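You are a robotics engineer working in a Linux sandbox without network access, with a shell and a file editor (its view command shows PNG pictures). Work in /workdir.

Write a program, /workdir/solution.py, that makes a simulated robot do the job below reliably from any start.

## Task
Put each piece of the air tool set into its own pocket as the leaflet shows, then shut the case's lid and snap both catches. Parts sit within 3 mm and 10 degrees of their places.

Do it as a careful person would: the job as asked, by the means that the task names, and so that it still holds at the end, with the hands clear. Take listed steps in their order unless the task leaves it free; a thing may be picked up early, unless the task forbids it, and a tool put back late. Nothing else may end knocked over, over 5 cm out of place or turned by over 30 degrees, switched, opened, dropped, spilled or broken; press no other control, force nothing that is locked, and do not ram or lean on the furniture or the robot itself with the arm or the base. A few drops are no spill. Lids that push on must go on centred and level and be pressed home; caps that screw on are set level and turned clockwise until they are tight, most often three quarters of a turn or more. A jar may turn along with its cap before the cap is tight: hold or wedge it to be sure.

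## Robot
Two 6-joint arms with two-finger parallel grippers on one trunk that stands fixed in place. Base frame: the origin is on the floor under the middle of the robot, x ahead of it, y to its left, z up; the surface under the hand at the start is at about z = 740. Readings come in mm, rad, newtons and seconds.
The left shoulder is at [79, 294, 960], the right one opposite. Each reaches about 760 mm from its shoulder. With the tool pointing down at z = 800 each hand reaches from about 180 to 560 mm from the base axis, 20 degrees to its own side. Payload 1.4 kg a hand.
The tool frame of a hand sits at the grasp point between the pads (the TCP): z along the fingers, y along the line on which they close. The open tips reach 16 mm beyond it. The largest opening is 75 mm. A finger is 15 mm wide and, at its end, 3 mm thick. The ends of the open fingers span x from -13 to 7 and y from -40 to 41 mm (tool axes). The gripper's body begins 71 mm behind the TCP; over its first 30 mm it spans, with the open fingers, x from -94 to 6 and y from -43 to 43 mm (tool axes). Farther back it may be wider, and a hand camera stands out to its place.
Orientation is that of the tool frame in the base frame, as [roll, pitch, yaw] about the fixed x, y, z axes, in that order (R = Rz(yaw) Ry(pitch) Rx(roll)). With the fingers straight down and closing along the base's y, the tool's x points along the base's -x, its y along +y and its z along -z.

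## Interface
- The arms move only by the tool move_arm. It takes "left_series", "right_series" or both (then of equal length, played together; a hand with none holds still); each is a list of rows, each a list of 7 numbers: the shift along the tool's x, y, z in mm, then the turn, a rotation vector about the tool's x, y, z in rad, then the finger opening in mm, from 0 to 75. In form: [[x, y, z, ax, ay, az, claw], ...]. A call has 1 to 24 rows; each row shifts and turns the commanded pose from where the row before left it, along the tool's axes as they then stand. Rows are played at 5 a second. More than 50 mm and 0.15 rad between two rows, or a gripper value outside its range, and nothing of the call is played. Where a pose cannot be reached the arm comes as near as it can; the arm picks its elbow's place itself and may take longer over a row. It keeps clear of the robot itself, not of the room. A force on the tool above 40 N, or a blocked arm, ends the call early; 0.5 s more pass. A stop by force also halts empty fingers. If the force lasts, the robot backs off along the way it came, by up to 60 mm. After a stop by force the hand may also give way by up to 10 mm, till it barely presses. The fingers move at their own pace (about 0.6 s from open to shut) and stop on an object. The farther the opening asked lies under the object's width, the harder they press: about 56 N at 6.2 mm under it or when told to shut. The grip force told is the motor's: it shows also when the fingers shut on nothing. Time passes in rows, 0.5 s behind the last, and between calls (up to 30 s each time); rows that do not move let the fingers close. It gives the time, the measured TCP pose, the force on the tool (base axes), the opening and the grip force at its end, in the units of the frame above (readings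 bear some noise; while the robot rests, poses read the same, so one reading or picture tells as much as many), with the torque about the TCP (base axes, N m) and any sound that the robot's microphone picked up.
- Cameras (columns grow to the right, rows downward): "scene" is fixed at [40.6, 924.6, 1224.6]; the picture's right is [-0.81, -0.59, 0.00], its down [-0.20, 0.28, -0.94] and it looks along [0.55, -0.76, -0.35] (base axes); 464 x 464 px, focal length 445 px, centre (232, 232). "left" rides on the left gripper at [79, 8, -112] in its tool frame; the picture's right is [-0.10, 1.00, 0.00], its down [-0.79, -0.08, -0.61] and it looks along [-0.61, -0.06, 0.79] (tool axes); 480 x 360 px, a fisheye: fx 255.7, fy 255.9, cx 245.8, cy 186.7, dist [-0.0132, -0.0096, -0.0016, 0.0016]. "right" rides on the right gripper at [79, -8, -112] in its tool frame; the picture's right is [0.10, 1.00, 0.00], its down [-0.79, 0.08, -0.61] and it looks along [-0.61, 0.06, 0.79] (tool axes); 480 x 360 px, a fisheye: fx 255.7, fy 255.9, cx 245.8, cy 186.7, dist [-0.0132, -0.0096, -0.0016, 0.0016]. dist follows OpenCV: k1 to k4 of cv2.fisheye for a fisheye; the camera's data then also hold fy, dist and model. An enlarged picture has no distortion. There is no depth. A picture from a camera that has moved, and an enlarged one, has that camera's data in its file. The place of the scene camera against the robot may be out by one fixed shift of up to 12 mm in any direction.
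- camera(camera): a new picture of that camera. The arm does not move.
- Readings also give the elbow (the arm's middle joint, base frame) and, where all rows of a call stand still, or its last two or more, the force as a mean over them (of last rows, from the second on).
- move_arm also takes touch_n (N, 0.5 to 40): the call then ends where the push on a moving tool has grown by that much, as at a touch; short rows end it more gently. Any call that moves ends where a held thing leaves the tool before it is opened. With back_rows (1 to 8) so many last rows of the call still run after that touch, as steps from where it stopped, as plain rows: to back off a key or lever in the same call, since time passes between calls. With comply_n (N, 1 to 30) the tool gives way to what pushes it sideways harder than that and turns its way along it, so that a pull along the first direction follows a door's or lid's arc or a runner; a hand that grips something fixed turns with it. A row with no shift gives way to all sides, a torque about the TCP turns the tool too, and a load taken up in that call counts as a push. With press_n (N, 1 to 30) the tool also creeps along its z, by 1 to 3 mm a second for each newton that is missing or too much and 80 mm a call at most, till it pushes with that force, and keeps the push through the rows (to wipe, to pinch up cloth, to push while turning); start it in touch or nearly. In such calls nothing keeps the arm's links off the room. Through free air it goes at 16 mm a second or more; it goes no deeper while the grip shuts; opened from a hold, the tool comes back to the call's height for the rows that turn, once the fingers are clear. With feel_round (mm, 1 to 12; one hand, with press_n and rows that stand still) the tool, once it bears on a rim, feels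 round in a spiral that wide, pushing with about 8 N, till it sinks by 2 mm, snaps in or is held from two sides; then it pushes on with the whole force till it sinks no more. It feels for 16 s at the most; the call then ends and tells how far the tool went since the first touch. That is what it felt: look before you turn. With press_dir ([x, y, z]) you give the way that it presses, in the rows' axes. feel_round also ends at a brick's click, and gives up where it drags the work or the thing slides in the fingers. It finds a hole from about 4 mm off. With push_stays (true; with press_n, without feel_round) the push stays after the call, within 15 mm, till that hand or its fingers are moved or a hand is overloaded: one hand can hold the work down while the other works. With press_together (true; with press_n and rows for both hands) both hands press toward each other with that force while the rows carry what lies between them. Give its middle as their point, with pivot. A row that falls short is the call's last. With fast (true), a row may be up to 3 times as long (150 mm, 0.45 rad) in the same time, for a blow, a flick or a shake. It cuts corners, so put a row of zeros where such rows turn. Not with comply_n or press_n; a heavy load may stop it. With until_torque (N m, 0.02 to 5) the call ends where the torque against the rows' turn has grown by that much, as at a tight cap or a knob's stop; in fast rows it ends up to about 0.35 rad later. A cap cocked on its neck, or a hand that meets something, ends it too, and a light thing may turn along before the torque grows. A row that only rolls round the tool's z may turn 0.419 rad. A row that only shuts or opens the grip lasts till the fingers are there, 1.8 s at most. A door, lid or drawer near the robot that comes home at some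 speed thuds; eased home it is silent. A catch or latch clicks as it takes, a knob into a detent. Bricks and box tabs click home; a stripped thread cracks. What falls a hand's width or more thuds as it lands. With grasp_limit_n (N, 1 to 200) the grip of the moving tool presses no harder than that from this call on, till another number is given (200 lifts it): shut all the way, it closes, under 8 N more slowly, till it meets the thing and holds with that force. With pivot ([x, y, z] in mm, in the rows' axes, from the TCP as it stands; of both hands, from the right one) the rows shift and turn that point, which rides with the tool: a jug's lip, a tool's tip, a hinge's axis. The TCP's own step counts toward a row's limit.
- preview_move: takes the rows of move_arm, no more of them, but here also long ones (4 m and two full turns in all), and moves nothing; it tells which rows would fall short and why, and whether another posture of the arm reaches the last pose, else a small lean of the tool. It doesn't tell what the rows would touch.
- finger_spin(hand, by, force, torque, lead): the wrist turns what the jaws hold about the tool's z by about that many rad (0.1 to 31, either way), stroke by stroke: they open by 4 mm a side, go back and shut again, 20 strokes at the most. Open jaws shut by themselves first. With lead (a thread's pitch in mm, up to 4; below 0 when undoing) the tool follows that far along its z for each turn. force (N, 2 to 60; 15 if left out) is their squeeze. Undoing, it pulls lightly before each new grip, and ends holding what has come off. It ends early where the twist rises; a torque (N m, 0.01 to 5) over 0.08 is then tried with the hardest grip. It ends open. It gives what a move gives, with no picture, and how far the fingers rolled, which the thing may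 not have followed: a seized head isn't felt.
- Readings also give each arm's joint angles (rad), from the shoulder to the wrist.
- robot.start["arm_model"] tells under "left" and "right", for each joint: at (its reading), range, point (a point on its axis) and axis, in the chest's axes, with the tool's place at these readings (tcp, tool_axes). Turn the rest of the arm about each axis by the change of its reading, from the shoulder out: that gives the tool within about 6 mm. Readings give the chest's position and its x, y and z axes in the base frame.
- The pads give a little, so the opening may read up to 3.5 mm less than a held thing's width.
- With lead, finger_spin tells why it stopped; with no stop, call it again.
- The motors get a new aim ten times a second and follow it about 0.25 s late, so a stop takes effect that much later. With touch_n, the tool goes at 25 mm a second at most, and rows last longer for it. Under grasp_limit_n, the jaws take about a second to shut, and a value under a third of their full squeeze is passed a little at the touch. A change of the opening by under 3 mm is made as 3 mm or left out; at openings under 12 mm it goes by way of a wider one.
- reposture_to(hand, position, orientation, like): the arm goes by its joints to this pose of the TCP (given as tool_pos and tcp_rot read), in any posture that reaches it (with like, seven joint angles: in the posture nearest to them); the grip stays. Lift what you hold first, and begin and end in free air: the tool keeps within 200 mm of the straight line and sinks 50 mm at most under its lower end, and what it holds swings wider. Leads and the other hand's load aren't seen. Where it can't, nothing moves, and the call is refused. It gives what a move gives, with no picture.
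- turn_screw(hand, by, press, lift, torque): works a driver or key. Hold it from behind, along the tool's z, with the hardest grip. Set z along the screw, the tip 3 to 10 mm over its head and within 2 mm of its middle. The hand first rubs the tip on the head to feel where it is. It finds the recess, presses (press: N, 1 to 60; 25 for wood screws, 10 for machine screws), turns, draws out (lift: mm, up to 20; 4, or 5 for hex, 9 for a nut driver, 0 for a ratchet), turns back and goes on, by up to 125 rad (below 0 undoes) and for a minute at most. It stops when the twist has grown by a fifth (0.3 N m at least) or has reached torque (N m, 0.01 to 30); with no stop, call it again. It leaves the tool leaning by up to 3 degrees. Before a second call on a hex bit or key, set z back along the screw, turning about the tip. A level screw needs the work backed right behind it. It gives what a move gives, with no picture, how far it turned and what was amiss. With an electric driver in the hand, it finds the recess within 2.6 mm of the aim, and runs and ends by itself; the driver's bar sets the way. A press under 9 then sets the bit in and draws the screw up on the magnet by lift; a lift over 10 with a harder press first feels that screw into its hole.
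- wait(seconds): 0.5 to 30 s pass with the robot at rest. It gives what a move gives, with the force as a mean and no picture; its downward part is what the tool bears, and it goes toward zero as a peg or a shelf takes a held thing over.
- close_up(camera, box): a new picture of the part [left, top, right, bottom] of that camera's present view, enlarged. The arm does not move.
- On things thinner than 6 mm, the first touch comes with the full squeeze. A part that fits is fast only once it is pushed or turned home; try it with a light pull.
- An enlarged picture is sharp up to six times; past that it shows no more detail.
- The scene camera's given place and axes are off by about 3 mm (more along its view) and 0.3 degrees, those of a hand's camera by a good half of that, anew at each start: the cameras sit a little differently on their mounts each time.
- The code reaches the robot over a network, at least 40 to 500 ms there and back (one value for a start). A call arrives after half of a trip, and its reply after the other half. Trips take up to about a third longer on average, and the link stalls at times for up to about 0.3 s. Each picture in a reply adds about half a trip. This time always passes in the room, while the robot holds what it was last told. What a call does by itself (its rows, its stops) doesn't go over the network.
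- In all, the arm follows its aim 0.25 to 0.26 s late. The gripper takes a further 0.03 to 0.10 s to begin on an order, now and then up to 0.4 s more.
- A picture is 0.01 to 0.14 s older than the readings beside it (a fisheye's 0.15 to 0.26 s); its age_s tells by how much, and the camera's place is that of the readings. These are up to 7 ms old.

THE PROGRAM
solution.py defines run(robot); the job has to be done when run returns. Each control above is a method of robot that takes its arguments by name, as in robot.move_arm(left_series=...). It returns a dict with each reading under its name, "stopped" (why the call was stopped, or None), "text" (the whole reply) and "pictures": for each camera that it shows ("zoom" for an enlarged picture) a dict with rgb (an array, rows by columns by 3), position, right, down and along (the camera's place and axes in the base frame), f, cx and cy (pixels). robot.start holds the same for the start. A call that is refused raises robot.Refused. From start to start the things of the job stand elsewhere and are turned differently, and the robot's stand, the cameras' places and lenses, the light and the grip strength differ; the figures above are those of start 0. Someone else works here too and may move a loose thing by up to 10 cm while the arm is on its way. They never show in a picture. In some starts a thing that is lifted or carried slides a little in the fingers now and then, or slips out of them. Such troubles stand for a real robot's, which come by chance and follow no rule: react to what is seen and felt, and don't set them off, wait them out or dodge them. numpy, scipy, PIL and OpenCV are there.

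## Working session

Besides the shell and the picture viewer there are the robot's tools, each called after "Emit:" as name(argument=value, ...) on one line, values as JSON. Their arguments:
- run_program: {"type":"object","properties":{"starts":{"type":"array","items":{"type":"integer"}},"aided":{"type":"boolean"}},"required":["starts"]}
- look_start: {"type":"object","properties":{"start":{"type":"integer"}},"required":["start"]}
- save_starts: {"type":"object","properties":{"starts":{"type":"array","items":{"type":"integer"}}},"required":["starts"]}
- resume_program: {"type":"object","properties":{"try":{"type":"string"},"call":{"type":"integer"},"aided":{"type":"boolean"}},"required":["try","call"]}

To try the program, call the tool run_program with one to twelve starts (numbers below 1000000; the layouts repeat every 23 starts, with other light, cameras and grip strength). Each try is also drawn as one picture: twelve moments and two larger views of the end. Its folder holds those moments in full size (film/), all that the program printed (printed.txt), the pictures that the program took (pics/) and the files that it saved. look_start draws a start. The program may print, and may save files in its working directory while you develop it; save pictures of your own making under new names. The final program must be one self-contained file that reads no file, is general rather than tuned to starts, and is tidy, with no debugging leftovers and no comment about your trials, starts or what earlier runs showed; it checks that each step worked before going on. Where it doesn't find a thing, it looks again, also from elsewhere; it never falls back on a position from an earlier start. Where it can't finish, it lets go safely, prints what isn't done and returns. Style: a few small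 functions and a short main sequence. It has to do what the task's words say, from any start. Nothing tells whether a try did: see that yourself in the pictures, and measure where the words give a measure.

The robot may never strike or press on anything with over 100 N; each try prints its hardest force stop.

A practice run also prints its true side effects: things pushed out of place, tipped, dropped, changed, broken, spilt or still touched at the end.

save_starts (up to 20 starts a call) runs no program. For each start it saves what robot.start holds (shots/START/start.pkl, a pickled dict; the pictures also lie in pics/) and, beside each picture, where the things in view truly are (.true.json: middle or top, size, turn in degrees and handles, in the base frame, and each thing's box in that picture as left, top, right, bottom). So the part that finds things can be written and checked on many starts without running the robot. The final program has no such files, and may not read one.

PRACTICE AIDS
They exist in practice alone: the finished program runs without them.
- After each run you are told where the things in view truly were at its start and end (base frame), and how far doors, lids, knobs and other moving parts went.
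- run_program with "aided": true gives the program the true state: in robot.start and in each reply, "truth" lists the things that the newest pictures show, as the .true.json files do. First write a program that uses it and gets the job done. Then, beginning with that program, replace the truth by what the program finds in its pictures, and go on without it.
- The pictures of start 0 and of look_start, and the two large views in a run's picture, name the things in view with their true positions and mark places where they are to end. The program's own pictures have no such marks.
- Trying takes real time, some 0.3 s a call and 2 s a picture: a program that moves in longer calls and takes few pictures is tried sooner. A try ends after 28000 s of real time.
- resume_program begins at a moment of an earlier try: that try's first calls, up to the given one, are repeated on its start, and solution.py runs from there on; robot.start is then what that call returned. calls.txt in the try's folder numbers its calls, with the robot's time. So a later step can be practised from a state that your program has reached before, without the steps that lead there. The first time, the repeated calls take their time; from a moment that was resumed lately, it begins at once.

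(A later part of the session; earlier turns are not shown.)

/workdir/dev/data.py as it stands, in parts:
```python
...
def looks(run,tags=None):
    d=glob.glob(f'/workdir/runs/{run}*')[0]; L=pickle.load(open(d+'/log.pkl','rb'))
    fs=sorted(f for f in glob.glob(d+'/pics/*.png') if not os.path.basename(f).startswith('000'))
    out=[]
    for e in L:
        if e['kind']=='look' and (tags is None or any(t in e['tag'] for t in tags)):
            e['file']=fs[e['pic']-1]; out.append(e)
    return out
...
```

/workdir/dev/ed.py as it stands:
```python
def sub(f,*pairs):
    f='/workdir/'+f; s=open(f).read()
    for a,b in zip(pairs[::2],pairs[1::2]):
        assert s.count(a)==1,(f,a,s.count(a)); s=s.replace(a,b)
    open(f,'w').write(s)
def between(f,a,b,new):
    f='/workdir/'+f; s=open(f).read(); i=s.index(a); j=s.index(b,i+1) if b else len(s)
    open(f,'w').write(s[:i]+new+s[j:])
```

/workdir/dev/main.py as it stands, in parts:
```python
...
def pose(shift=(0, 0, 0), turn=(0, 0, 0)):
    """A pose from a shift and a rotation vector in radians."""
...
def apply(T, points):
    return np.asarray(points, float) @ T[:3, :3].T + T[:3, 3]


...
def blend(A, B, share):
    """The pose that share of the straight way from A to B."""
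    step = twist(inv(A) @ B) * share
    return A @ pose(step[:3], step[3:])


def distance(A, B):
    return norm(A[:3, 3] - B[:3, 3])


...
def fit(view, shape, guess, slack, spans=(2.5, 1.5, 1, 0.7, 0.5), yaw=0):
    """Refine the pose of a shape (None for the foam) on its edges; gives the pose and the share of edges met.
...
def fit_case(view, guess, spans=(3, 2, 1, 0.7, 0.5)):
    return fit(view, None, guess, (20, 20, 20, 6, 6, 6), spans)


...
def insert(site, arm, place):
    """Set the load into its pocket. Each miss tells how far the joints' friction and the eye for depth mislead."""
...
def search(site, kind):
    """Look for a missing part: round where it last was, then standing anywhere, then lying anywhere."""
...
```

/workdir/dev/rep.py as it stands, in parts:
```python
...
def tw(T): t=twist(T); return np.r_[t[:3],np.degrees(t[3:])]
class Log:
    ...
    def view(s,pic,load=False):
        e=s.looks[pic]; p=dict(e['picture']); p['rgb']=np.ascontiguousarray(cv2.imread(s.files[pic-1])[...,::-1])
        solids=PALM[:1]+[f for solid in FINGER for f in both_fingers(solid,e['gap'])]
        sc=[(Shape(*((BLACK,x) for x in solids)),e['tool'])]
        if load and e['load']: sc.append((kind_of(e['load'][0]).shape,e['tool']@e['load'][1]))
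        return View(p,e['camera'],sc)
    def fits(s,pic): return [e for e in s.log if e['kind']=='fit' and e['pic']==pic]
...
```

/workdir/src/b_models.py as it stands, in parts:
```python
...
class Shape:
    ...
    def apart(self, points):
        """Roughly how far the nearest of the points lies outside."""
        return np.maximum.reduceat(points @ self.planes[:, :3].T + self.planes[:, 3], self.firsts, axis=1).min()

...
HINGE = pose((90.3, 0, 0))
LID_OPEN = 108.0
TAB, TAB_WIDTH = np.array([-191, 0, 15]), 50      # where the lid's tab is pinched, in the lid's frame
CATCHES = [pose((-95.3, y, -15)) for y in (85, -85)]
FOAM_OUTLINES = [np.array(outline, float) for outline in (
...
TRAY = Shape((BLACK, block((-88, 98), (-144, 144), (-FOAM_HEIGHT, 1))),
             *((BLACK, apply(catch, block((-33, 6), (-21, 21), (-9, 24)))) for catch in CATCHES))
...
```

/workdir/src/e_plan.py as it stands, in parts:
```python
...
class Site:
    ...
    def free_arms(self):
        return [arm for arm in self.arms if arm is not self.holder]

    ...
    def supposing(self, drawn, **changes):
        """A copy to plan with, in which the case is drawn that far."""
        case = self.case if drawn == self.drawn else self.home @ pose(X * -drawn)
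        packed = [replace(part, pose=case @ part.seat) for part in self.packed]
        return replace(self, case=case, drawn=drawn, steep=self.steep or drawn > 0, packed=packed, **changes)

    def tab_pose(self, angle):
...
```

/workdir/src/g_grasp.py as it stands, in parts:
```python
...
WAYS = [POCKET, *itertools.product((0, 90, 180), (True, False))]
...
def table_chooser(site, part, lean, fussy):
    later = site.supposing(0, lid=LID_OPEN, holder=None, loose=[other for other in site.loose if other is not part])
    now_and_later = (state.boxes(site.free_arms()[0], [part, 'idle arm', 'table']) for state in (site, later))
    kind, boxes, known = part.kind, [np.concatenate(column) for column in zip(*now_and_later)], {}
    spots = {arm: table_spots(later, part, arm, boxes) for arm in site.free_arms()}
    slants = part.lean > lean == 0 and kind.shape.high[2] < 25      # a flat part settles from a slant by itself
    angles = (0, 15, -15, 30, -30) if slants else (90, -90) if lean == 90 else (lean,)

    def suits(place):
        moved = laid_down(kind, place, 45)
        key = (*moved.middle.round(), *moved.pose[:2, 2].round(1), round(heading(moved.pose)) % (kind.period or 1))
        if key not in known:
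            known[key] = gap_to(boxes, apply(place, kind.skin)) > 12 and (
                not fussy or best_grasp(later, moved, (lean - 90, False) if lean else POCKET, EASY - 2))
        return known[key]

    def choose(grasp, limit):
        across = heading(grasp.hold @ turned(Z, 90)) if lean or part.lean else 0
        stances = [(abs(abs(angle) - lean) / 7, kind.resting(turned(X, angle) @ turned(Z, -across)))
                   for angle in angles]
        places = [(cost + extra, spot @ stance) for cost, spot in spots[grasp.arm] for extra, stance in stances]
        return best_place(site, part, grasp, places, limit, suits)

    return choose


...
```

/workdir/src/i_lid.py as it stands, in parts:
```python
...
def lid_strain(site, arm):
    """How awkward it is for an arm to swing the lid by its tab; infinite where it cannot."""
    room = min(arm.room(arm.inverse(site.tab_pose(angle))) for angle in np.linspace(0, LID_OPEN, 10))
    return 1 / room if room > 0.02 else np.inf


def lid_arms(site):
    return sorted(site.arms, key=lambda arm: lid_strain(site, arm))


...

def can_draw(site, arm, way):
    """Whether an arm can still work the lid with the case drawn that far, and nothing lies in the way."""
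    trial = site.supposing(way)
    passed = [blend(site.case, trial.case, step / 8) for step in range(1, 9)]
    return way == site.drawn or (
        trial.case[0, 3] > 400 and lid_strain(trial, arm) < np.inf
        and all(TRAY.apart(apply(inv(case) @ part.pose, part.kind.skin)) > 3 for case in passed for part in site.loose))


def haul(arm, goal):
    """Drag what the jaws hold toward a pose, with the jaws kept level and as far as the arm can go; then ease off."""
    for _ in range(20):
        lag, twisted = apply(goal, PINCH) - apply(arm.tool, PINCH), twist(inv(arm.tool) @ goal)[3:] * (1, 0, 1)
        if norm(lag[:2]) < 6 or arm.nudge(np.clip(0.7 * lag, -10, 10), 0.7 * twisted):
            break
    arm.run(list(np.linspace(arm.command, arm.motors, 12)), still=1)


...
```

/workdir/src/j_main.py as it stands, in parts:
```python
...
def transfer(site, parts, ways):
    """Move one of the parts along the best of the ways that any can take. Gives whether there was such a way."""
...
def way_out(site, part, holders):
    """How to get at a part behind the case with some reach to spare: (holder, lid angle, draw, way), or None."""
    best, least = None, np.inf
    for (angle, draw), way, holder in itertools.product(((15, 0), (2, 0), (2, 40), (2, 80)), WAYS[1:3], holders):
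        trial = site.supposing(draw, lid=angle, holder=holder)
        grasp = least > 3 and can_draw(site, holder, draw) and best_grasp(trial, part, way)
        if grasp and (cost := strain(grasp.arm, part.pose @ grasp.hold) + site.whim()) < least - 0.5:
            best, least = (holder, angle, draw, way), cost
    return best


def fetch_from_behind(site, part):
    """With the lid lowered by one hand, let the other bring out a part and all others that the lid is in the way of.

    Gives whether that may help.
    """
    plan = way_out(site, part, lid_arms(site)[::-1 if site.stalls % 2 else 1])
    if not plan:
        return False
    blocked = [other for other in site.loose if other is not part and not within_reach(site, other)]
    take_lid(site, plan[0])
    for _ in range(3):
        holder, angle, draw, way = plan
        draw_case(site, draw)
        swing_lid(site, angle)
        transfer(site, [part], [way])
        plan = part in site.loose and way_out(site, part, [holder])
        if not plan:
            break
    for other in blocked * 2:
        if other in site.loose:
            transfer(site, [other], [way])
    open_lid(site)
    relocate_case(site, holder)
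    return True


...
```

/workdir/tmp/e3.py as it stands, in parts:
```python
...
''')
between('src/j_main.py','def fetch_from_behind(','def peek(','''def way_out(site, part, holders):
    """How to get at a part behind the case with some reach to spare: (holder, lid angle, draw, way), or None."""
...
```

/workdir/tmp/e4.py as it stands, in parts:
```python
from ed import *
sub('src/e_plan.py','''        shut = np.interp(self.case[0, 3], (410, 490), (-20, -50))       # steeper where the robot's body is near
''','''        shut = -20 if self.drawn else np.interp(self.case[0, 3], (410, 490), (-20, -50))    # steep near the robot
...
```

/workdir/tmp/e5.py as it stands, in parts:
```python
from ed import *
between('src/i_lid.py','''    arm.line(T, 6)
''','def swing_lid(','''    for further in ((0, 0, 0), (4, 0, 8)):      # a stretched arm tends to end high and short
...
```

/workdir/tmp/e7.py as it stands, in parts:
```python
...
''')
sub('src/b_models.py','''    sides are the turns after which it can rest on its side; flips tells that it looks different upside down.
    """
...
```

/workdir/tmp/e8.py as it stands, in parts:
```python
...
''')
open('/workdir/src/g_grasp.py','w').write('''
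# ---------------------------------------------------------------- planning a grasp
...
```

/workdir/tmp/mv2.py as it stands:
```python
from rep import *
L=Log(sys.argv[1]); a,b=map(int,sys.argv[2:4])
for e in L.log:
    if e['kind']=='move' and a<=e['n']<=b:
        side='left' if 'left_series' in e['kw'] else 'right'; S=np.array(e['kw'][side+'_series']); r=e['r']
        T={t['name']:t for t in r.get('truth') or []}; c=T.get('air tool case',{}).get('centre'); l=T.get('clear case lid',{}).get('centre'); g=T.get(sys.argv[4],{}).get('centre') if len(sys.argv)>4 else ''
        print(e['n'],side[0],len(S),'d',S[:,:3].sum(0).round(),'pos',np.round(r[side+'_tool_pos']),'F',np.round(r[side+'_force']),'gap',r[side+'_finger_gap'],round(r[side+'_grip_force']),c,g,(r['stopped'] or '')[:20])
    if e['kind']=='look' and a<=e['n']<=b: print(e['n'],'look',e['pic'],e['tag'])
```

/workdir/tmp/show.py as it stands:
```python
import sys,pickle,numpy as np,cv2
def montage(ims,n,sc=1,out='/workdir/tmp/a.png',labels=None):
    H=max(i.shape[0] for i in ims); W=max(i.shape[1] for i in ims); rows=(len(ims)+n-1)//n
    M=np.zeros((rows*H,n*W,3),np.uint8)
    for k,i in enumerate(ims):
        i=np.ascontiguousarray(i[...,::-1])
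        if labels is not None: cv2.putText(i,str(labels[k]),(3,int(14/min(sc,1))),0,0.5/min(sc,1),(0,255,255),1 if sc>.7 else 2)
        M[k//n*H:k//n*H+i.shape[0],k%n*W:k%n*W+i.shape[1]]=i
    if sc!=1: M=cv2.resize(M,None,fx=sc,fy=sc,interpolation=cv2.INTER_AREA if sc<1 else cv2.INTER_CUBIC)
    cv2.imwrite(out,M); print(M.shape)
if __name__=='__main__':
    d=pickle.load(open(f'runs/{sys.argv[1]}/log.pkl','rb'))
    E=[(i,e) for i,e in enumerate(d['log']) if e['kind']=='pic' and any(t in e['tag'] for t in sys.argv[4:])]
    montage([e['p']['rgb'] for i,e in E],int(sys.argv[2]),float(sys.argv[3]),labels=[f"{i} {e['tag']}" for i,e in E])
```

```bash
cd /workdir; export OMP_NUM_THREADS=1 OPENBLAS_NUM_THREADS=1; cat > tmp/e1.py <<'E'
import sys; sys.path.insert(0,'dev')
from ed import *
between('src/i_lid.py','def can_draw(site, arm, way):','def haul(arm, goal):','''def in_the_way(site, way):
    """The loose parts that the case would meet in being drawn that far."""
    passed = [blend(site.case, site.supposing(way).case, step / 8) for step in range(1, 9) if way != site.drawn]
    return [part for part in site.loose
            if any(TRAY.apart(apply(inv(case) @ part.pose, part.kind.skin)) < 3 for case in passed)]


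def can_draw(site, arm, way):
    """Whether an arm can still work the lid with the case drawn that far, and nothing lies in the way."""
    trial = site.supposing(way)
    return way == site.drawn or (
        trial.case[0, 3] > 400 and lid_strain(trial, arm) < np.inf and not in_the_way(site, way))


''')
sub('src/j_main.py',"""    plan = way_out(site, part, lid_arms(site)[::-1 if site.stalls % 2 else 1])
    if not plan:
""","""    holders, hindering = lid_arms(site)[::-1 if site.stalls % 2 else 1], in_the_way(site, FULL_DRAW)
    cleared = replace(site, loose=[other for other in site.loose if other not in hindering])
    plan = way_out(cleared, part, holders)
    if plan and plan[2] and transfer(site, hindering, WAYS[1:3]):
        return True
    plan = way_out(site, part, holders) if hindering else plan
    if not plan:
""","""    for (angle, draw), way, holder in itertools.product(((15, 0), (2, 0), (2, 40), (2, 80)), WAYS[1:3], holders):
""","""    stages = (15, 0), (2, 0), (2, FULL_DRAW / 2), (2, FULL_DRAW)
    for (angle, draw), way, holder in itertools.product(stages, WAYS[1:3], holders):
""")
sub('src/b_models.py',"LID_OPEN = 108.0\n","LID_OPEN = 108.0\nFULL_DRAW = 80.0    # how far the case may be slid toward the robot for a while, to get at what lies behind it\n")
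sub('src/g_grasp.py',"""    now_and_later = (state.boxes(site.free_arms()[0], [part, 'idle arm', 'table']) for state in (site, later))
    kind, boxes, known = part.kind, [np.concatenate(column) for column in zip(*now_and_later)], {}
""","""    states = site, later, later.supposing(FULL_DRAW, loose=[], packed=[])
    each = (state.boxes(site.free_arms()[0], [part, 'idle arm', 'table']) for state in states)
    kind, boxes, known = part.kind, [np.concatenate(column) for column in zip(*each)], {}
""")
sub('src/e_plan.py',"""        return replace(self, case=case, drawn=drawn, steep=self.steep or drawn > 0, packed=packed, **changes)
""","""        return replace(self, case=case, drawn=drawn, steep=self.steep or drawn > 0, packed=packed, **changes)
""")
sub('src/g_grasp.py',"later.supposing(FULL_DRAW, loose=[], packed=[])","later.supposing(FULL_DRAW)")
E
./py tmp/e1.py; python3 build.py; grep -B7 -A3 "not where" runs/051_start6[47]/notes.txt | cut -c19-190
```

```text
2016 lines
otes.txt-[302]   load pic 124 met 0.99 n 1 gap 48.10 grip [-1.3 -0.2 -1.3  0.1  0.5  0.6]
otes.txt-[302]  INSERT yaw 119 pitch -1 q [0.48, 1.14, 0.86, 1.14, 1.56, -1.61] z -8.75
otes.txt-[304]   load pic 125 met 0.90 n 2 gap 47.80 grip [-2.  -0.3 -0.4 -0.   2.7  0.5]
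otes.txt-[304]     case met 0.79 miss [-5.8 -2.2 22.7 -1.9 -1.1 -0. ] z 13.95 znom 13.81 mid [ 29.2 -39.6  25.8] TRUE [ 33. -39.  25.] yaw 3 tilt 1 case [501.0, 
otes.txt-[306]     case met 0.81 miss [-2.1 -1.8  9.7 -0.1 -0.   0.1] z 0.96 znom 0.82 mid [ 33.1 -39.6  13. ] TRUE [ 36. -39.  12.] yaw 3 tilt 1 case [501.0, 
otes.txt-[308]   load pic 127 met 0.92 n 2 gap 47.80 grip [-2.3 -0.2  0.2 -0.   2.7  0.5]
otes.txt-[308]     case met 0.81 miss [-0.4 -0.7 32.9  0.3 -0.7  0.1] z 24.20 znom 24.60 mid [ 34.7 -38.6  36.1] TRUE [ 38. -38.  36.] yaw 3 tilt 1 case [501.0, 
otes.txt:[310] >> Setback: the case is not where it was.
otes.txt-[310] checkpoint 310 310
otes.txt-[311]    reply: stopped in row 9 (right hand): the force on the tool passed its limit at 40 N (the readings are from after the stop); the commanded pose is now the
otes.txt-[312]    reply: None ['stops so far: 1, the hardest at 40 N']

otes.txt-[186]     case met 0.66 miss [-0.2  0.1  3.2 -0.1 -0.1 -0.1] z -2.75 znom -1.75 mid [-61.7  72.8   6.2] TRUE [-59.  69.   6.] yaw 0 tilt 11 case [501.0,
otes.txt-[188]   load pic 81 met 0.97 n 2 gap 11.20 grip [-1.3  0.6  1.6 -0.1 12.2 -0.1]
otes.txt-[188]     case met 0.70 miss [-4.1 -2.  17.  -3.2  1.  -0.4] z 11.01 znom 12.19 mid [-65.5  71.2  20. ] TRUE [-62.  67.  21.] yaw -1 tilt 10 case [501.0
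otes.txt-[190]     case met 0.71 miss [-1.  -1.4  3.5 -0.   0.  -0.1] z -2.52 znom -1.34 mid [-62.5  71.3   6.5] TRUE [-59.  68.   7.] yaw 0 tilt 11 case [501.0,
otes.txt-[192]     case met 0.61 miss [ 0.8 -0.7  3.4  0.2 -0.6 -0.3] z -2.62 znom -1.44 mid [-60.8  71.9   6.4] TRUE [-58.  69.   7.] yaw -1 tilt 11 case [501.0
otes.txt-[194]   load pic 84 met 0.91 n 2 gap 11.20 grip [-3.3  0.6  0.5 -0.  12.6 -0. ]
otes.txt-[194]     case met 0.73 miss [-1.7 -1.2 19.4 -0.4  0.1 -0.3] z 13.40 znom 12.35 mid [-63.2  71.6  22.4] TRUE [-60.  68.  20.] yaw 0 tilt 10 case [501.0,
otes.txt:[196] >> Setback: the case is not where it was.
otes.txt-[196] checkpoint 196 196
otes.txt-[199] RELOCATE pic 86 right met 1.00 [ 506.1 -109.7] -0.82
otes.txt-[199]  SET DOWN [ 504.4 -305. ] -90.00 tilt 0
```

```bash
cd /workdir; export OMP_NUM_THREADS=1 OPENBLAS_NUM_THREADS=1; cat > tmp/q5.py <<'E'
from rep import *
import re
# all case sightings during inserts: distribution of shift and met
rows=[]
for d in sorted(glob.glob('runs/051_*')):
    L=Log(os.path.basename(d))
    for e in L.log:
        if e['kind']=='fit' and e['caller']=='fit_case':
            lk=L.looks.get(e['pic'])
            if lk and lk['load'] and lk['tag'] in('see_load','press_in'): rows.append((d[-2:],e['pic'],float(e['met']),distance(e['T'],e['guess']),tw(inv(e['guess'])@e['T']),lk['load'][0]))
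m=np.array([r[2] for r in rows]); s=np.array([r[3] for r in rows])
print(len(rows),np.percentile(m,[0,1,5,25,50]).round(2).tolist(),np.percentile(s,[50,75,95,99,100]))
for r in rows:
    if r[2]<.6 or r[3]>9: print(*r)
E
./py tmp/q5.py; ./py tmp/mv2.py 051_start64 300 313 "dial gauge"
```

```text
761 [0.14, 0.65, 0.71, 0.8, 0.87] [2.  2.6 3.9 5.1 7.9]
64 128 0.1445947289466858 4.386081486994749 [ 4.   1.4  1.  -2.3  3.9  3.4] dial gauge
67 76 0.5929117202758789 2.674241705803366 [-0.7  1.4 -2.1  0.1  0.3 -0.1] tire chuck
67 77 0.5964838862419128 2.9721645449015224 [-0.9  1.5 -2.4  0.1  0.3  0. ] tire chuck
67 85 0.29356926679611206 5.288634179165549 [-0.6  4.5 -2.8  2.6  2.2  1.2] tire chuck
300 r 3 d [0. 0. 0.] pos [ 473. -335.  763.] F [1. 0. 1.] gap 48.1 33 [501.0, -50.0, 752.0] [477.0, -320.0, 752.0] 
301 r 7 d [-10.  -1. -30.] pos [ 472. -334.  778.] F [ 1. -1. -2.] gap 48.1 33 [501.0, -50.0, 752.0] [476.0, -321.0, 765.0] 
302 look 124 see_load
303 r 20 d [-221.   45.   11.] pos [548. -80. 810.] F [-6. -3. -1.] gap 47.8 32 [501.0, -50.0, 752.0] [534.0, -89.0, 789.0] 
304 look 125 see_load
305 r 18 d [ 9. -0. 26.] pos [556. -81. 796.] F [9. 5. 5.] gap 47.8 32 [501.0, -50.0, 752.0] [537.0, -89.0, 776.0] 
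306 look 126 press_in
307 r 11 d [ -2.  -9. -37.] pos [558. -80. 822.] F [-6. -3. -1.] gap 47.8 32 [501.0, -50.0, 752.0] [539.0, -88.0, 800.0] 
308 look 127 see_load
309 r 24 d [ 0.  4. 37.] pos [560. -79. 792.] F [4. 2. 4.] gap 47.8 32 [501.0, -50.0, 752.0] [539.0, -89.0, 773.0] 
310 look 128 press_in
311 r 9 d [ -4.  -7. -56.] pos [581. -68. 817.] F [11.  6. -1.] gap 47.8 32 [501.0, -50.0, 752.0] [551.0, -82.0, 785.0] stopped in row 9 (ri
312 r 18 d [  -7.  105. -204.] pos [ 436.  -66. 1003.] F [6. 3. 2.] gap 47.8 32 [501.0, -50.0, 752.0] [444.0, -66.0, 982.0] 
313 look 129 relocate_case
```

```bash
cd /workdir; export OMP_NUM_THREADS=1 OPENBLAS_NUM_THREADS=1; cat > tmp/q6.py <<'E'
import glob,re,sys,numpy as np,collections
R=[]
for d in sorted(sum((glob.glob(f'runs/{p}_*') for p in sys.argv[1:]),[])):
    cur=None
    for l in open(d+'/notes.txt'):
        m=re.search(r'\] PICK (.*?) (left|right)',l)
        if m: name,side=m.groups()
        m=re.search(r'\[(\d+)\]\s+INSERT yaw (\S+) pitch (\S+) q (\[.*\])',l)
        if m: cur=dict(run=d[5:],n=int(m[1]),name=name,side=side,yaw=int(m[2]),pitch=int(m[3]),q=eval(m[4]),tries=0,ok=None); R.append(cur); continue
        if cur and 'load pic' in l: cur['tries']+=1
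        if cur and ('SEATED' in l or '>>' in l): cur['ok']='  SEATED' in l; cur['why']=l.strip()[:70]; cur=None
def table(key):
    D=collections.defaultdict(list)
    for r in R: D[key(r)].append(r)
    for k in sorted(D): t=[r['tries'] for r in D[k]]; print('  ',k,len(t),'mean %.1f'%np.mean(t),'>5:',sum(x>5 for x in t),'fail',sum(not r['ok'] for r in D[k]))
table(lambda r:min(round(r['q'][2]/.2)*.2,1.8).__round__(1)); print(); table(lambda r:round(abs(r['pitch'])/12)*12); print(); table(lambda r:r['name'])
for r in R:
    if r['tries']>6 or not r['ok']: print(r['run'],r['n'],r['name'],r['side'],r['yaw'],r['pitch'],r['q'],r['tries'],r.get('why'))
E
./py tmp/q6.py 036 051
```

```text
   0.8 9 mean 2.7 >5: 1 fail 2
   1.0 50 mean 2.2 >5: 2 fail 1
   1.2 88 mean 1.7 >5: 1 fail 5
   1.4 72 mean 1.8 >5: 3 fail 3
   1.6 57 mean 1.8 >5: 3 fail 2
   1.8 65 mean 2.3 >5: 7 fail 11

   0 120 mean 1.4 >5: 0 fail 7
   12 142 mean 2.3 >5: 12 fail 11
   24 51 mean 2.2 >5: 3 fail 4
   36 18 mean 2.3 >5: 1 fail 1
   48 10 mean 2.0 >5: 1 fail 1

   blow gun 27 mean 3.9 >5: 7 fail 3
   dial gauge 24 mean 2.5 >5: 0 fail 2
   elbow connector 24 mean 1.4 >5: 0 fail 0
   hex reducer 47 mean 2.0 >5: 3 fail 3
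   quick coupler 45 mean 1.2 >5: 0 fail 3
   steel nipple 74 mean 1.9 >5: 2 fail 6
   straight connector 25 mean 2.0 >5: 2 fail 1
   tape roll 24 mean 1.7 >5: 0 fail 0
   tee connector 25 mean 1.8 >5: 1 fail 1
   tire chuck 26 mean 1.6 >5: 2 fail 5
036_start24 122 tee connector left 3 -15 [0.37, 1.01, 1.1, 0.79, 1.68, 0.42] 14 [179] >> Setback: the tee connector does not go into its pocket.
036_start25 266 steel nipple left -119 -15 [0.59, 0.78, 1.52, 0.82, 1.3, -1.49] 14 [328] >> Setback: the steel nipple does not go into its pocket.
036_start28 185 blow gun left -16 -15 [0.44, 0.88, 1.35, 0.65, 1.61, 0.16] 0 [186] >> Setback: the blow gun slipped out of the jaws.
036_start32 186 blow gun left -16 -15 [0.42, 1.02, 1.09, 0.77, 1.61, 0.13] 14 [244] >> Setback: the blow gun does not go into its pocket.
036_start32 419 hex reducer right 0 -29 [0.52, 0.72, 1.71, 0.27, 1.81, 0.47] 14 [482] >> Setback: the hex reducer does not go into its pocket.
036_start32 633 quick coupler right -1 0 [0.39, 0.89, 1.34, 0.92, 1.57, 0.42] 1 [639] >> Setback: the case is not where it was.
036_start39 206 blow gun left -16 -16 [0.59, 0.77, 1.55, 0.55, 1.66, 0.31] 12 [258]   SEATED pic 105 blow gun met 0.75 [-0.9  0.   0.1] mid [30.6 63
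036_start39 301 steel nipple right -1 -1 [0.58, 0.66, 1.77, 0.72, 1.56, 0.59] 2 [315]   NOT SEATED pic 126 steel nipple met 0.56 [ 0.3 -0.6  0.7] mid 
036_start39 463 quick coupler right -1 0 [0.38, 0.54, 1.95, 0.65, 1.56, 0.4] 1 [473]   NOT SEATED pic 189 quick coupler met 0.59 [0.8 0.  0. ] mid [ 
036_start40 79 straight connector left -87 -15 [0.54, 0.54, 1.96, 0.5, 1.36, -0.97] 14 [136] >> Setback: the straight connector does not go into its pocket.
036_start40 502 quick coupler right 2 -1 [0.55, 0.66, 1.76, 0.73, 1.56, 0.51] 2 [516]   NOT SEATED pic 209 quick coupler met 0.50 [0.3 0.8 0. ] mid [ 
036_start45 76 straight connector left 0 -33 [0.28, 0.52, 2.09, -0.03, 1.72, 0.24] 7 [108]   SEATED pic 56 straight connector met 0.97 [-0.9 -0.3  1.1] mid
036_start45 235 steel nipple right 61 -29 [0.69, 0.99, 1.18, 0.5, 1.39, -0.33] 2 [249]   NOT SEATED pic 105 steel nipple met 0.59 [ 0.2  0.7 -0.1] mid 
036_start45 267 steel nipple right 58 -37 [0.72, 0.79, 1.63, 0.08, 1.39, -0.23] 1 [277]   NOT SEATED pic 115 steel nipple met 0.56 [-0.6  0.2 -0.2] mid 
051_start46 190 steel nipple right 2 0 [0.51, 0.93, 1.28, 0.93, 1.57, 0.47] 2 [204]   NOT SEATED pic 89 steel nipple met 0.59 [-0.   0.5  0.8] mid [
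051_start46 280 dial gauge right 1 -16 [0.47, 0.91, 1.29, 0.68, 1.69, 0.43] 0 [281] >> Setback: the dial gauge slipped out of the jaws.
051_start47 396 hex reducer right 64 -29 [0.56, 0.92, 1.32, 0.45, 1.31, -0.49] 14 [457] >> Setback: the hex reducer does not go into its pocket.
051_start50 299 steel nipple right 119 0 [0.63, 1.0, 1.15, 1.0, 1.57, -1.45] 2 [322]   NOT SEATED pic 130 steel nipple met 0.32 [ 1.7 -0.9 -0.2] mid 
051_start52 130 tire chuck left 92 -16 [0.28, 0.4, 2.34, 0.32, 1.3, 1.91] 0 [131] >> Setback: the tire chuck slipped out of the jaws.
051_start52 169 blow gun left -13 -16 [0.35, 0.57, 1.91, 0.39, 1.61, 0.12] 14 [226] >> Setback: the blow gun does not go into its pocket.
051_start52 242 blow gun left -12 -15 [0.35, 0.57, 1.9, 0.41, 1.61, 0.14] 8 [280]   SEATED pic 124 blow gun met 0.64 [ 0.7  0.1 -0.2] mid [30.6 63
051_start53 147 tire chuck left 90 -16 [0.3, 0.43, 2.28, 0.35, 1.31, 1.9] 1 [155]   NOT SEATED pic 69 tire chuck met 0.54 [ 0.6 -0.7  0.1] mid [-6
051_start54 131 tire chuck left 93 -15 [0.22, 0.55, 2.06, 0.46, 1.31, 1.84] 1 [139]   NOT SEATED pic 63 tire chuck met 0.50 [ 0.7 -0.4  0. ] mid [-6
051_start59 166 tire chuck right 89 -28 [0.62, 1.17, 0.8, 0.85, 1.18, -0.87] 9 [227]   NOT SEATED pic 101 tire chuck met 0.58 [ 0.8  0.9 -1.3] mid [-
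051_start64 185 blow gun left -16 -16 [0.52, 1.07, 1.0, 0.81, 1.64, 0.23] 7 [217]   SEATED pic 93 blow gun met 0.76 [-1.1  0.2 -0.3] mid [30.6 63.
051_start64 302 dial gauge right 119 -1 [0.48, 1.14, 0.86, 1.14, 1.56, -1.61] 2 [310] >> Setback: the case is not where it was.
051_start64 400 hex reducer right 0 -15 [0.44, 0.62, 1.83, 0.45, 1.69, 0.43] 14 [459] >> Setback: the hex reducer does not go into its pocket.
051_start67 162 tire chuck right 89 -45 [0.41, 0.73, 1.77, 0.24, 0.87, -0.99] 6 [196] >> Setback: the case is not where it was.
```

```bash
cd /workdir; export OMP_NUM_THREADS=1 OPENBLAS_NUM_THREADS=1; cat > tmp/q7.py <<'E'
from rep import *
ims=[]
for run,pic in (('051_start64',128),('051_start67',85)):
    L=Log(run); v=L.view(pic,load=True); e=[e for e in L.fits(pic) if e['name']=='case'][0]
    for s in ((0,0),(4,0),(-4,0),(0,4),(0,-4)):
        T,m=fit_case(v,e['guess']@pose((*s,0)),(5,3,2,1,.7,.5)); print(run,s,round(m,2),tw(inv(e['guess'])@T))
        T,m=fit(v,None,e['guess']@pose((*s,0)),(5,5,5,1,1,1),(5,3,2,1,.7,.5)); print('   tight',round(m,2),tw(inv(e['guess'])@T))
    ims.append(draw(v,[(None,e['guess'])],1))
montage(ims,2)
E
./py tmp/q7.py
```

```text
051_start64 (0, 0) 0.07 [ 4.2  1.3  1.3 -2.3  2.4  1.8]
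   tight 0.06 [ 4.4  0.7  1.3 -1.   0.  -0.4]
051_start64 (4, 0) 0.57 [ 8.4  4.4 -2.1 -0.1  0.4  0.5]
   tight 0.57 [ 8.4  4.4 -2.1 -0.1  0.4  0.5]
051_start64 (-4, 0) 0.03 [-3.4 -0.1  1.  -0.6 -0.1  1.8]
   tight 0.04 [-3.1  0.2  0.9  0.2 -0.2  0.4]
051_start64 (0, 4) 0.11 [ 2.7  4.  -1.1  1.2  4.9 -0.6]
   tight 0.09 [-0.2  5.  -2.  -1.1  1.1  0.2]
051_start64 (0, -4) 0.05 [ 4.7 -2.7  4.6 -1.4  0.5  0.7]
   tight 0.06 [ 3.7 -3.3  4.8 -0.   0.3  0.3]
051_start67 (0, 0) 0.38 [-0.7  1.8 -2.6  0.2  0.5 -0.2]
   tight 0.38 [-0.7  1.8 -2.6  0.2  0.5 -0.2]
051_start67 (4, 0) 0.22 [-0.8 -5.4  0.4  0.4 -1.6 -0.6]
   tight 0.22 [-0.8 -5.3  0.4  0.4 -1.6 -0.6]
051_start67 (-4, 0) 0.17 [-6.6 -9.1 -2.3  2.8  2.2 -3.1]
   tight 0.17 [-5.8 -8.8 -2.2  2.4  2.3 -2.5]
051_start67 (0, 4) 0.17 [-3.3 11.5 -3.7  4.  -1.1 -1.6]
   tight 0.16 [-1.9  6.1 -1.9  2.8 -1.5 -0.7]
051_start67 (0, -4) 0.38 [-0.7  1.9 -2.6  0.2  0.5 -0.1]
   tight 0.38 [-0.7  1.9 -2.6  0.2  0.5 -0.1]
(480, 960, 3)
```

```bash
cd /workdir; W=135 ./n 051_start47 388 430; W=135 ./n 051_start64 392 430; W=135 ./n 051_start52 162 200
```

```text
[388] again pic 138 hex reducer (array([2.2, 1.9, 0. ]), 1)
[388] PICK hex reducer right [ 586.3 -378.2 755. ] z0 -0.00 yaw 22 pitch -28 tilt 0 w 20.60 t 1070.40
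[396] load pic 140 met 0.93 n 1 gap 19.90 grip [-2.8 -0.3 -0.2 0. 1.2 0. ]
[396] INSERT yaw 64 pitch -29 q [0.56, 0.92, 1.32, 0.45, 1.31, -0.49] z -4.66
[398] load pic 141 met 0.95 n 2 gap 19.90 grip [-2.8 -0.3 -0.2 0. 1.2 0. ]
[398] case met 0.83 miss [ 1.4 -0.6 23.8 -0.2 -0.2 0.2] z 19.12 znom 20.80 mid [-10.6 -71. 34.1] TRUE [ -7. -72. 35.] yaw 121 tilt 1 ca
[400] case met 0.76 miss [ 0.3 0.3 2.6 -0.2 -0.3 0.2] z -2.02 znom -0.34 mid [-11.9 -71.5 13. ] TRUE [ -8. -73. 13.] yaw 121 tilt 1 cas
[402] case met 0.76 miss [ 0.3 0.2 2.6 -0.2 -0.3 0.2] z -2.02 znom -0.34 mid [-11.8 -71.5 13. ] TRUE [ -8. -73. 13.] yaw 121 tilt 1 cas
[404] load pic 144 met 0.88 n 2 gap 19.90 grip [-2.4 -0.3 -1. 0. 1.2 0. ]
[404] case met 0.84 miss [-2.9 1.5 17. 0.1 0.2 0.2] z 12.38 znom 13.61 mid [-14.4 -73.6 27.4] TRUE [-11. -74. 27.] yaw 121 tilt 0 case 
[406] case met 0.76 miss [ 0.6 0.1 3.1 -0.2 -0.4 -0.1] z -1.54 znom -0.32 mid [-11.6 -71.4 13.5] TRUE [ -8. -72. 13.] yaw 120 tilt 1 ca
[408] case met 0.76 miss [ 0.9 -0.1 3.2 -0.3 -0.5 -0.2] z -1.49 znom -0.27 mid [-11.3 -71.2 13.5] TRUE [ -7. -72. 13.] yaw 120 tilt 1 c
[410] load pic 147 met 0.77 n 2 gap 19.90 grip [-1.9 -0.3 -1.8 0. 1.2 0. ]
[410] case met 0.80 miss [-1.2 0.6 16.8 -0.2 -0.3 -0.2] z 12.13 znom 12.90 mid [-12.8 -72.6 27.2] TRUE [ -9. -72. 27.] yaw 120 tilt 1 c
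[412] case met 0.75 miss [ 0.2 -0.1 3.6 -0.4 -0.2 0.1] z -1.05 znom -0.29 mid [-11.6 -71.7 14. ] TRUE [ -7. -71. 13.] yaw 121 tilt 1 ca
[414] load pic 149 met 0.73 n 2 gap 19.90 grip [-1.5 -0.4 -2.4 0. 1.2 0. ]
[414] case met 0.82 miss [-2.2 1. 16.9 0.1 0.5 0.3] z 12.26 znom 12.64 mid [-13.6 -73.1 27.3] TRUE [ -9. -72. 26.] yaw 121 tilt 0 case 
[416] case met 0.76 miss [-0.7 0.3 3.8 0. 0.1 0.1] z -0.83 znom -0.43 mid [-12.3 -72.3 14.2] TRUE [ -8. -71. 13.] yaw 121 tilt 1 case [
[418] load pic 151 met 0.72 n 2 gap 19.90 grip [-1.3 -0.4 -2.9 0. 1.2 0. ]
[418] case met 0.82 miss [-3.4 1.8 16.1 0.3 0.6 0.1] z 11.41 znom 11.50 mid [-14.8 -73.8 26.4] TRUE [-10. -73. 25.] yaw 121 tilt 0 case
[420] case met 0.73 miss [-0.3 -0.3 4.6 -0.2 -0.3 0. ] z -0.09 znom 0.02 mid [-11.6 -72.3 14.9] TRUE [ -7. -71. 14.] yaw 121 tilt 1 cas
[422] load pic 153 met 0.75 n 2 gap 19.90 grip [-1.2 -0.4 -3. 0. 1.2 0. ]
[422] case met 0.82 miss [-1.6 1.1 16.9 0. 0.2 0.1] z 12.20 znom 12.26 mid [-13.4 -72.7 27.2] TRUE [ -9. -71. 26.] yaw 121 tilt 0 case 
[424] case met 0.73 miss [ 3.7 -1.1 5.8 -0.4 -0.8 -0.2] z 1.13 znom 1.22 mid [ -9.1 -69.3 16.2] TRUE [ -4. -68. 15.] yaw 120 tilt 1 cas
[426] load pic 155 met 0.72 n 2 gap 19.90 grip [-1.6 -0.4 -2.3 0. 1.2 0. ]
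[426] case met 0.80 miss [ 3.6 0.9 17.3 -0.3 -0.5 -0.1] z 12.69 znom 13.16 mid [-10.8 -68.4 27.7] TRUE [ -6. -68. 27.] yaw 120 tilt 1 c
[428] case met 0.75 miss [-1.5 -1. 3.8 0. -0.4 0. ] z -0.90 znom -0.42 mid [-11.6 -73.7 14.1] TRUE [ -7. -73. 13.] yaw 121 tilt 1 case 
[430] load pic 157 met 0.73 n 2 gap 19.90 grip [-1.3 -0.4 -2.9 0. 1.2 0. ]
[430] case met 0.78 miss [-3.5 -0.3 16.4 0.2 0. 0. ] z 11.72 znom 11.87 mid [-13.2 -75.1 26.7] TRUE [ -8. -74. 26.] yaw 121 tilt 1 case
[392] reply: None ['stops so far: 1, the hardest at 40 N']
[393] again pic 152 hex reducer (array([-1.8, -1.2, 0. ]), 0)
[393] PICK hex reducer right [ 550.7 -306.2 755. ] z0 0.00 yaw 0 pitch -15 tilt 0 w 20.60 t 923.50
[394] reply: None ['stops so far: 1, the hardest at 40 N']
[396] reply: None ['stops so far: 1, the hardest at 40 N']
[397] reply: None ['stops so far: 1, the hardest at 40 N']
[398] reply: None ['stops so far: 1, the hardest at 40 N']
[399] reply: None ['stops so far: 1, the hardest at 40 N']
[400] load pic 154 met 1.00 n 1 gap 20.00 grip [-2.8 -0.1 -1.5 0.1 0.3 0.5]
[400] INSERT yaw 0 pitch -15 q [0.44, 0.62, 1.83, 0.45, 1.69, 0.43] z -3.99
[401] reply: None ['stops so far: 1, the hardest at 40 N']
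[402] load pic 155 met 0.94 n 2 gap 20.00 grip [-2.8 -0.1 -1.5 0.1 0.3 0.5]
[402] case met 0.78 miss [-0.7 0. 18.9 -0.3 -0.2 -0.2] z 14.93 znom 15.63 mid [-59.2 -71.8 30. ] TRUE [-57. -73. 30.] yaw 120 tilt 0 ca
[403] reply: None ['stops so far: 1, the hardest at 40 N']
[404] case met 0.76 miss [ 1.4 -2.7 3.6 -0.1 0.1 -0.6] z -0.40 znom 0.30 mid [-57.1 -74.6 14.6] TRUE [-54. -75. 15.] yaw 120 tilt 0 cas
[405] reply: None ['stops so far: 1, the hardest at 40 N']
[406] load pic 157 met 0.90 n 2 gap 20.00 grip [-2.6 -0.1 -1.8 0.1 0.3 0.5]
[406] case met 0.83 miss [ 2.2 -2.5 17.8 -0.1 0.2 -0.5] z 13.79 znom 14.30 mid [-56.3 -74.3 28.8] TRUE [-53. -75. 29.] yaw 120 tilt 0 c
[407] reply: None ['stops so far: 1, the hardest at 40 N']
[408] case met 0.80 miss [-0.6 3. 3.8 0.1 0.1 0.6] z -0.17 znom 0.34 mid [-59. -68.9 14.9] TRUE [-56. -70. 15.] yaw 121 tilt 0 case [50
[409] reply: None ['stops so far: 1, the hardest at 40 N']
[410] load pic 159 met 0.96 n 2 gap 20.00 grip [-2.6 -0.1 -1.9 0.1 0.3 0.5]
[410] case met 0.83 miss [-1.2 2.7 16.1 -0.1 0.6 0.6] z 12.12 znom 12.55 mid [-59.5 -69.1 27.1] TRUE [-57. -70. 27.] yaw 121 tilt 1 cas
[411] reply: None ['stops so far: 1, the hardest at 40 N']
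[412] case met 0.78 miss [ 0.4 -0.2 2.6 0. 0.1 -0.4] z -1.42 znom -0.99 mid [-58.1 -72. 13.6] TRUE [-55. -73. 14.] yaw 120 tilt 0 case 
[413] reply: None ['stops so far: 1, the hardest at 40 N']
[414] case met 0.78 miss [ 0.4 -0.2 2.5 0. 0.1 -0.4] z -1.48 znom -1.05 mid [-58.1 -72.1 13.5] TRUE [-55. -73. 14.] yaw 120 tilt 0 case
[415] reply: None ['stops so far: 1, the hardest at 40 N']
[416] load pic 162 met 0.94 n 2 gap 20.00 grip [-2.1 -0.1 -2.6 0.1 0.3 0.5]
[416] case met 0.85 miss [-0.6 -0.5 16.3 -0.2 0.8 -0.5] z 12.31 znom 12.11 mid [-58.9 -72.3 27.3] TRUE [-55. -73. 27.] yaw 120 tilt 1 c
[417] reply: None ['stops so far: 1, the hardest at 40 N']
[418] case met 0.78 miss [ 0.2 -0.7 3.3 -0.2 0. 0. ] z -0.72 znom -0.91 mid [-58.3 -72.5 14.3] TRUE [-55. -73. 14.] yaw 121 tilt 0 case
[419] reply: None ['stops so far: 1, the hardest at 40 N']
[420] load pic 164 met 0.90 n 2 gap 20.00 grip [-1.8 -0.2 -3.1 0.1 0.3 0.5]
[420] case met 0.84 miss [-0.7 -1. 16.2 -0.6 0.8 0.1] z 12.25 znom 11.71 mid [-58.9 -72.7 27.3] TRUE [-55. -73. 26.] yaw 121 tilt 1 cas
[421] reply: None ['stops so far: 1, the hardest at 40 N']
[422] case met 0.80 miss [-0.6 1.2 3.6 -0.3 -0.1 0.2] z -0.42 znom -0.95 mid [-59.1 -70.6 14.6] TRUE [-55. -71. 14.] yaw 121 tilt 0 cas
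[423] reply: None ['stops so far: 1, the hardest at 40 N']
[424] load pic 166 met 0.94 n 2 gap 20.00 grip [-1.7 -0.2 -3.3 0.1 0.3 0.5]
[424] case met 0.80 miss [-2.1 1.1 16.4 -0.3 0.4 0.3] z 12.43 znom 11.69 mid [-60.4 -70.7 27.5] TRUE [-56. -71. 26.] yaw 121 tilt 1 cas
[425] reply: None ['stops so far: 1, the hardest at 40 N']
[426] case met 0.77 miss [ 0.3 0. 3.8 -0.2 0.2 0.2] z -0.16 znom -0.90 mid [-58.1 -71.7 14.9] TRUE [-54. -72. 14.] yaw 121 tilt 0 case 
[427] reply: None ['stops so far: 1, the hardest at 40 N']
[428] load pic 168 met 0.92 n 2 gap 20.00 grip [-1.6 -0.2 -3.4 0.1 0.3 0.5]
[428] case met 0.83 miss [-0.9 -0.7 15.9 -0.4 0.7 0.2] z 11.94 znom 11.12 mid [-59.2 -72.5 27. ] TRUE [-55. -73. 26.] yaw 121 tilt 1 ca
[429] reply: None ['stops so far: 1, the hardest at 40 N']
[430] case met 0.78 miss [ 0.1 0.3 3.9 0. 0.1 -0.4] z -0.12 znom -0.93 mid [-58.4 -71.5 14.9] TRUE [-54. -72. 14.] yaw 120 tilt 0 case 
[169] load pic 73 met 0.84 n 1 gap 22.30 grip [ 2. -0.2 1.6 0.2 0.7 -0.7]
[169] INSERT yaw -13 pitch -16 q [0.35, 0.57, 1.91, 0.39, 1.61, 0.12] z -9.00
[171] load pic 74 met 0.64 n 2 gap 22.30 grip [ 2. -0.2 1.6 0.2 0.7 -0.7]
[171] case met 0.88 miss [-0.4 0.7 22.5 0. 0.7 -0. ] z 13.49 znom 14.83 mid [30.3 64. 24.8] TRUE [33. 63. 24.] yaw -1 tilt 0 case [402.
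[173] case met 0.87 miss [ 1.2 -2.2 9.6 -0.2 -0.5 -0.2] z 0.57 znom 1.90 mid [31.7 61.2 11.4] TRUE [35. 60. 11.] yaw -1 tilt 1 case [40
[175] load pic 76 met 0.72 n 2 gap 22.30 grip [ 1.8 -0.3 1.9 0.2 0.7 -0.7]
[175] case met 0.89 miss [-1.1 -1.5 20.1 0.3 0.4 -0.1] z 11.08 znom 12.65 mid [29.6 61.7 22.3] TRUE [33. 61. 22.] yaw -1 tilt 0 case [4
[177] case met 0.86 miss [-2.1 2.3 9.1 0. 0.4 0.2] z 0.14 znom 1.71 mid [28.5 65.5 11.3] TRUE [32. 65. 11.] yaw -1 tilt 0 case [402.0, 
[179] load pic 78 met 0.69 n 2 gap 22.30 grip [ 1.7 -0.3 2. 0.2 0.7 -0.7]
[179] case met 0.87 miss [-4.5 3.4 19.2 0.4 1.4 0.2] z 10.17 znom 11.82 mid [26.4 66.5 21.8] TRUE [29. 66. 22.] yaw -1 tilt 1 case [402
[181] case met 0.87 miss [ 1.8 -1.9 9.2 0.1 -0.4 -0.4] z 0.22 znom 1.83 mid [32.3 61.5 11. ] TRUE [35. 61. 11.] yaw -1 tilt 1 case [402
[183] load pic 80 met 0.67 n 2 gap 22.30 grip [ 1.6 -0.4 2.1 0.2 0.7 -0.7]
[183] case met 0.89 miss [ 0.6 -1.4 21.9 0.5 0. -0.4] z 12.91 znom 14.63 mid [31.2 62. 23.9] TRUE [34. 61. 24.] yaw -1 tilt 1 case [402
[185] case met 0.86 miss [-3.5 1.9 8.8 0.2 0.6 0.2] z -0.18 znom 1.54 mid [27.2 65. 11.1] TRUE [30. 65. 11.] yaw -1 tilt 0 case [402.0,
[187] load pic 82 met 0.67 n 2 gap 22.30 grip [ 1.7 -0.3 2. 0.2 0.7 -0.7]
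[187] case met 0.87 miss [-6. 2.6 19.2 0.3 1.4 0.4] z 10.20 znom 11.87 mid [24.8 65.6 21.8] TRUE [28. 65. 22.] yaw -1 tilt 1 case [402.
[189] case met 0.87 miss [-1.6 2.4 8.8 0.5 0.3 0. ] z -0.25 znom 1.40 mid [29.1 65.6 10.9] TRUE [32. 65. 11.] yaw -1 tilt 1 case [402.0
[191] load pic 84 met 0.73 n 2 gap 22.30 grip [ 1.8 -0.3 1.9 0.2 0.7 -0.7]
[191] case met 0.87 miss [-3.9 3.6 19.4 0.8 1. -0.1] z 10.41 znom 11.97 mid [26.9 66.7 21.9] TRUE [30. 66. 22.] yaw -1 tilt 1 case [402
[193] case met 0.89 miss [ 3.1 -3.1 9.2 -0.2 -0.4 -0.1] z 0.23 znom 1.76 mid [33.7 60.3 11. ] TRUE [37. 60. 11.] yaw -1 tilt 1 case [40
[195] load pic 86 met 0.70 n 2 gap 22.30 grip [ 1.7 -0.3 2. 0.2 0.7 -0.7]
[195] case met 0.89 miss [ 1.5 -2.6 20.2 0.1 0.4 -0.1] z 11.21 znom 12.85 mid [32.1 60.7 22.4] TRUE [35. 60. 22.] yaw -1 tilt 0 case [4
[197] case met 0.87 miss [-1.2 2.7 8.9 0.3 0.4 0.4] z -0.11 znom 1.53 mid [29.5 65.7 11.1] TRUE [32. 65. 11.] yaw -1 tilt 0 case [402.0
[199] load pic 88 met 0.69 n 2 gap 22.30 grip [ 1.7 -0.3 1.9 0.2 0.7 -0.7]
[199] case met 0.87 miss [-2.8 3.6 21.6 0.5 1.1 0.5] z 12.56 znom 14.17 mid [28. 66.5 24. ] TRUE [31. 66. 24.] yaw -1 tilt 1 case [402.
```

```bash
cd /workdir; export OMP_NUM_THREADS=1 OPENBLAS_NUM_THREADS=1; cat > tmp/q8.py <<'E'
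from rep import *
import matplotlib; matplotlib.use('Agg'); import matplotlib.pyplot as plt
E
./py tmp/q8.py 2>&1 | tail -1; cat > tmp/q8.py <<'E'
from rep import *
np.set_printoptions(precision=2,suppress=True,linewidth=200)
def seq(run,a,b):
    L=Log(run); last=None
    for e in L.log:
        if e['kind']=='look' and a<=e['n']<=b:
            m=np.degrees(e['motors']); c=np.degrees(e['command'])
            if last is not None: print(e['n'],e['tag'][:5],'dcmd',(c-last[1])[:6],'dmot',(m-last[0])[:6],'c-m',(c-m)[:6])
            last=m,c
seq('051_start52',169,200); seq('051_start64',400,416)
E
./py tmp/q8.py
```

```text
ModuleNotFoundError: No module named 'matplotlib'
171 see_l dcmd [ 32.63 -16.18  25.56  -9.5    8.47  31.23] dmot [ 32.06 -17.65  24.22  -8.37   7.88  31.22] c-m [ 0.19  0.23  0.72 -0.89  0.19  0.23]
173 press dcmd [ 0.2   2.68  1.88 -4.46  0.29  0.16] dmot [ 0.38  1.42  1.74 -4.23  0.27  0.11] c-m [ 0.01  1.48  0.86 -1.12  0.21  0.28]
175 see_l dcmd [ 0.   -4.13 -2.47  4.63 -0.   -0.03] dmot [-0.02 -1.45 -1.37  3.65  0.12  0.12] c-m [ 0.02 -1.2  -0.23 -0.14  0.09  0.13]
177 press dcmd [-0.91  3.74  2.81 -4.71 -0.51 -0.68] dmot [-0.68  1.23  1.59 -2.73 -0.24 -0.16] c-m [-0.21  1.31  0.99 -2.12 -0.19 -0.39]
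179 see_l dcmd [ 0.   -3.97 -2.6   5.63  0.    0.14] dmot [-0.06 -1.27 -1.58  3.83  0.   -0.03] c-m [-0.14 -1.38 -0.03 -0.31 -0.2  -0.22]
181 press dcmd [ 0.9   4.18  2.2  -5.37  0.68 -0.02] dmot [ 0.76  1.62  1.12 -4.49  0.33 -0.09] c-m [-0.    1.17  1.05 -1.19  0.16 -0.15]
183 see_l dcmd [ 0.   -3.82 -2.66  4.69  0.    0.  ] dmot [ 0.12 -1.73 -1.31  3.46  0.23 -0.04] c-m [-0.12 -0.92 -0.3   0.04 -0.07 -0.12]
185 press dcmd [-0.8   3.63  3.05 -4.9  -0.61  0.72] dmot [-0.65  1.24  1.98 -2.68 -0.52  0.32] c-m [-0.26  1.47  0.77 -2.17 -0.16  0.29]
187 see_l dcmd [ 0.06 -4.15 -2.4   5.73  0.   -0.04] dmot [-0.05 -1.45 -1.2   3.33 -0.13  0.19] c-m [-0.16 -1.23 -0.44  0.23 -0.03  0.06]
189 press dcmd [ 0.33  4.32  2.1  -5.65  0.56 -0.73] dmot [ 0.23  1.65  0.97 -3.51  0.5  -0.52] c-m [-0.06  1.44  0.69 -1.91  0.03 -0.16]
191 see_l dcmd [ 0.   -4.12 -2.32  5.48  0.    0.  ] dmot [-0.15 -1.42 -1.41  3.57 -0.02 -0.18] c-m [ 0.09 -1.27 -0.22 -0.01  0.05  0.02]
193 press dcmd [ 0.43  4.49  1.71 -5.17 -0.62  0.66] dmot [ 0.42  1.94  0.79 -4.37 -0.5   0.4 ] c-m [ 0.1   1.28  0.71 -0.8  -0.07  0.28]
195 see_l dcmd [-0.   -3.93 -2.31  4.3   0.   -0.03] dmot [ 0.03 -1.42 -1.6   3.72  0.11  0.05] c-m [ 0.08 -1.24 -0.   -0.22 -0.19  0.2 ]
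197 press dcmd [-0.84  3.38  3.22 -4.75  0.35 -0.1 ] dmot [-0.63  0.91  2.14 -2.8   0.22  0.07] c-m [-0.14  1.23  1.08 -2.17 -0.06  0.03]
199 see_l dcmd [ 0.   -3.89 -2.7   5.71  0.   -0.  ] dmot [ 0.07 -1.71 -1.48  3.78  0.06  0.03] c-m [-0.2  -0.96 -0.14 -0.24 -0.12  0.  ]
402 see_l dcmd [ 25.54 -19.27  32.56 -10.33   6.57  25.75] dmot [ 25.91 -21.36  32.25 -10.17   7.14  25.75] c-m [-0.25  0.68  0.07 -0.13 -0.41 -0.45]
404 press dcmd [-0.46  2.81  1.55 -4.19 -0.31 -0.26] dmot [-0.57  2.24  0.69 -2.83 -0.35 -0.23] c-m [-0.15  1.24  0.93 -1.5  -0.37 -0.47]
406 see_l dcmd [ 0.   -3.91 -2.47  4.94  0.16  0.22] dmot [-0.01 -1.69 -1.65  3.49  0.05  0.01] c-m [-0.14 -0.98  0.12 -0.04 -0.26 -0.26]
408 press dcmd [ 1.23  3.81  2.38 -4.8  -0.07 -0.16] dmot [ 1.07  1.77  1.44 -3.43 -0.22 -0.21] c-m [ 0.03  1.06  1.06 -1.42 -0.11 -0.22]
410 see_l dcmd [-0.   -3.69 -2.58  4.82  0.   -0.  ] dmot [-0.06 -1.46 -1.52  3.4  -0.08 -0.1 ] c-m [ 0.09 -1.17 -0.01  0.   -0.03 -0.12]
412 press dcmd [-0.85  3.7   2.61 -4.93  0.59  0.73] dmot [-0.61  1.55  1.69 -3.62  0.37  0.53] c-m [-0.15  0.98  0.92 -1.3   0.19  0.07]
414 press dcmd [-0.    0.17 -0.24  0.18  0.   -0.  ] dmot [-0.01  0.    0.02 -0.03 -0.   -0.01] c-m [-0.14  1.14  0.67 -1.09  0.19  0.09]
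416 see_l dcmd [ 0.   -3.94 -2.26  4.74  0.    0.  ] dmot [-0.01 -1.43 -1.87  3.99 -0.02  0.11] c-m [-0.13 -1.37  0.27 -0.35  0.21 -0.02]
```

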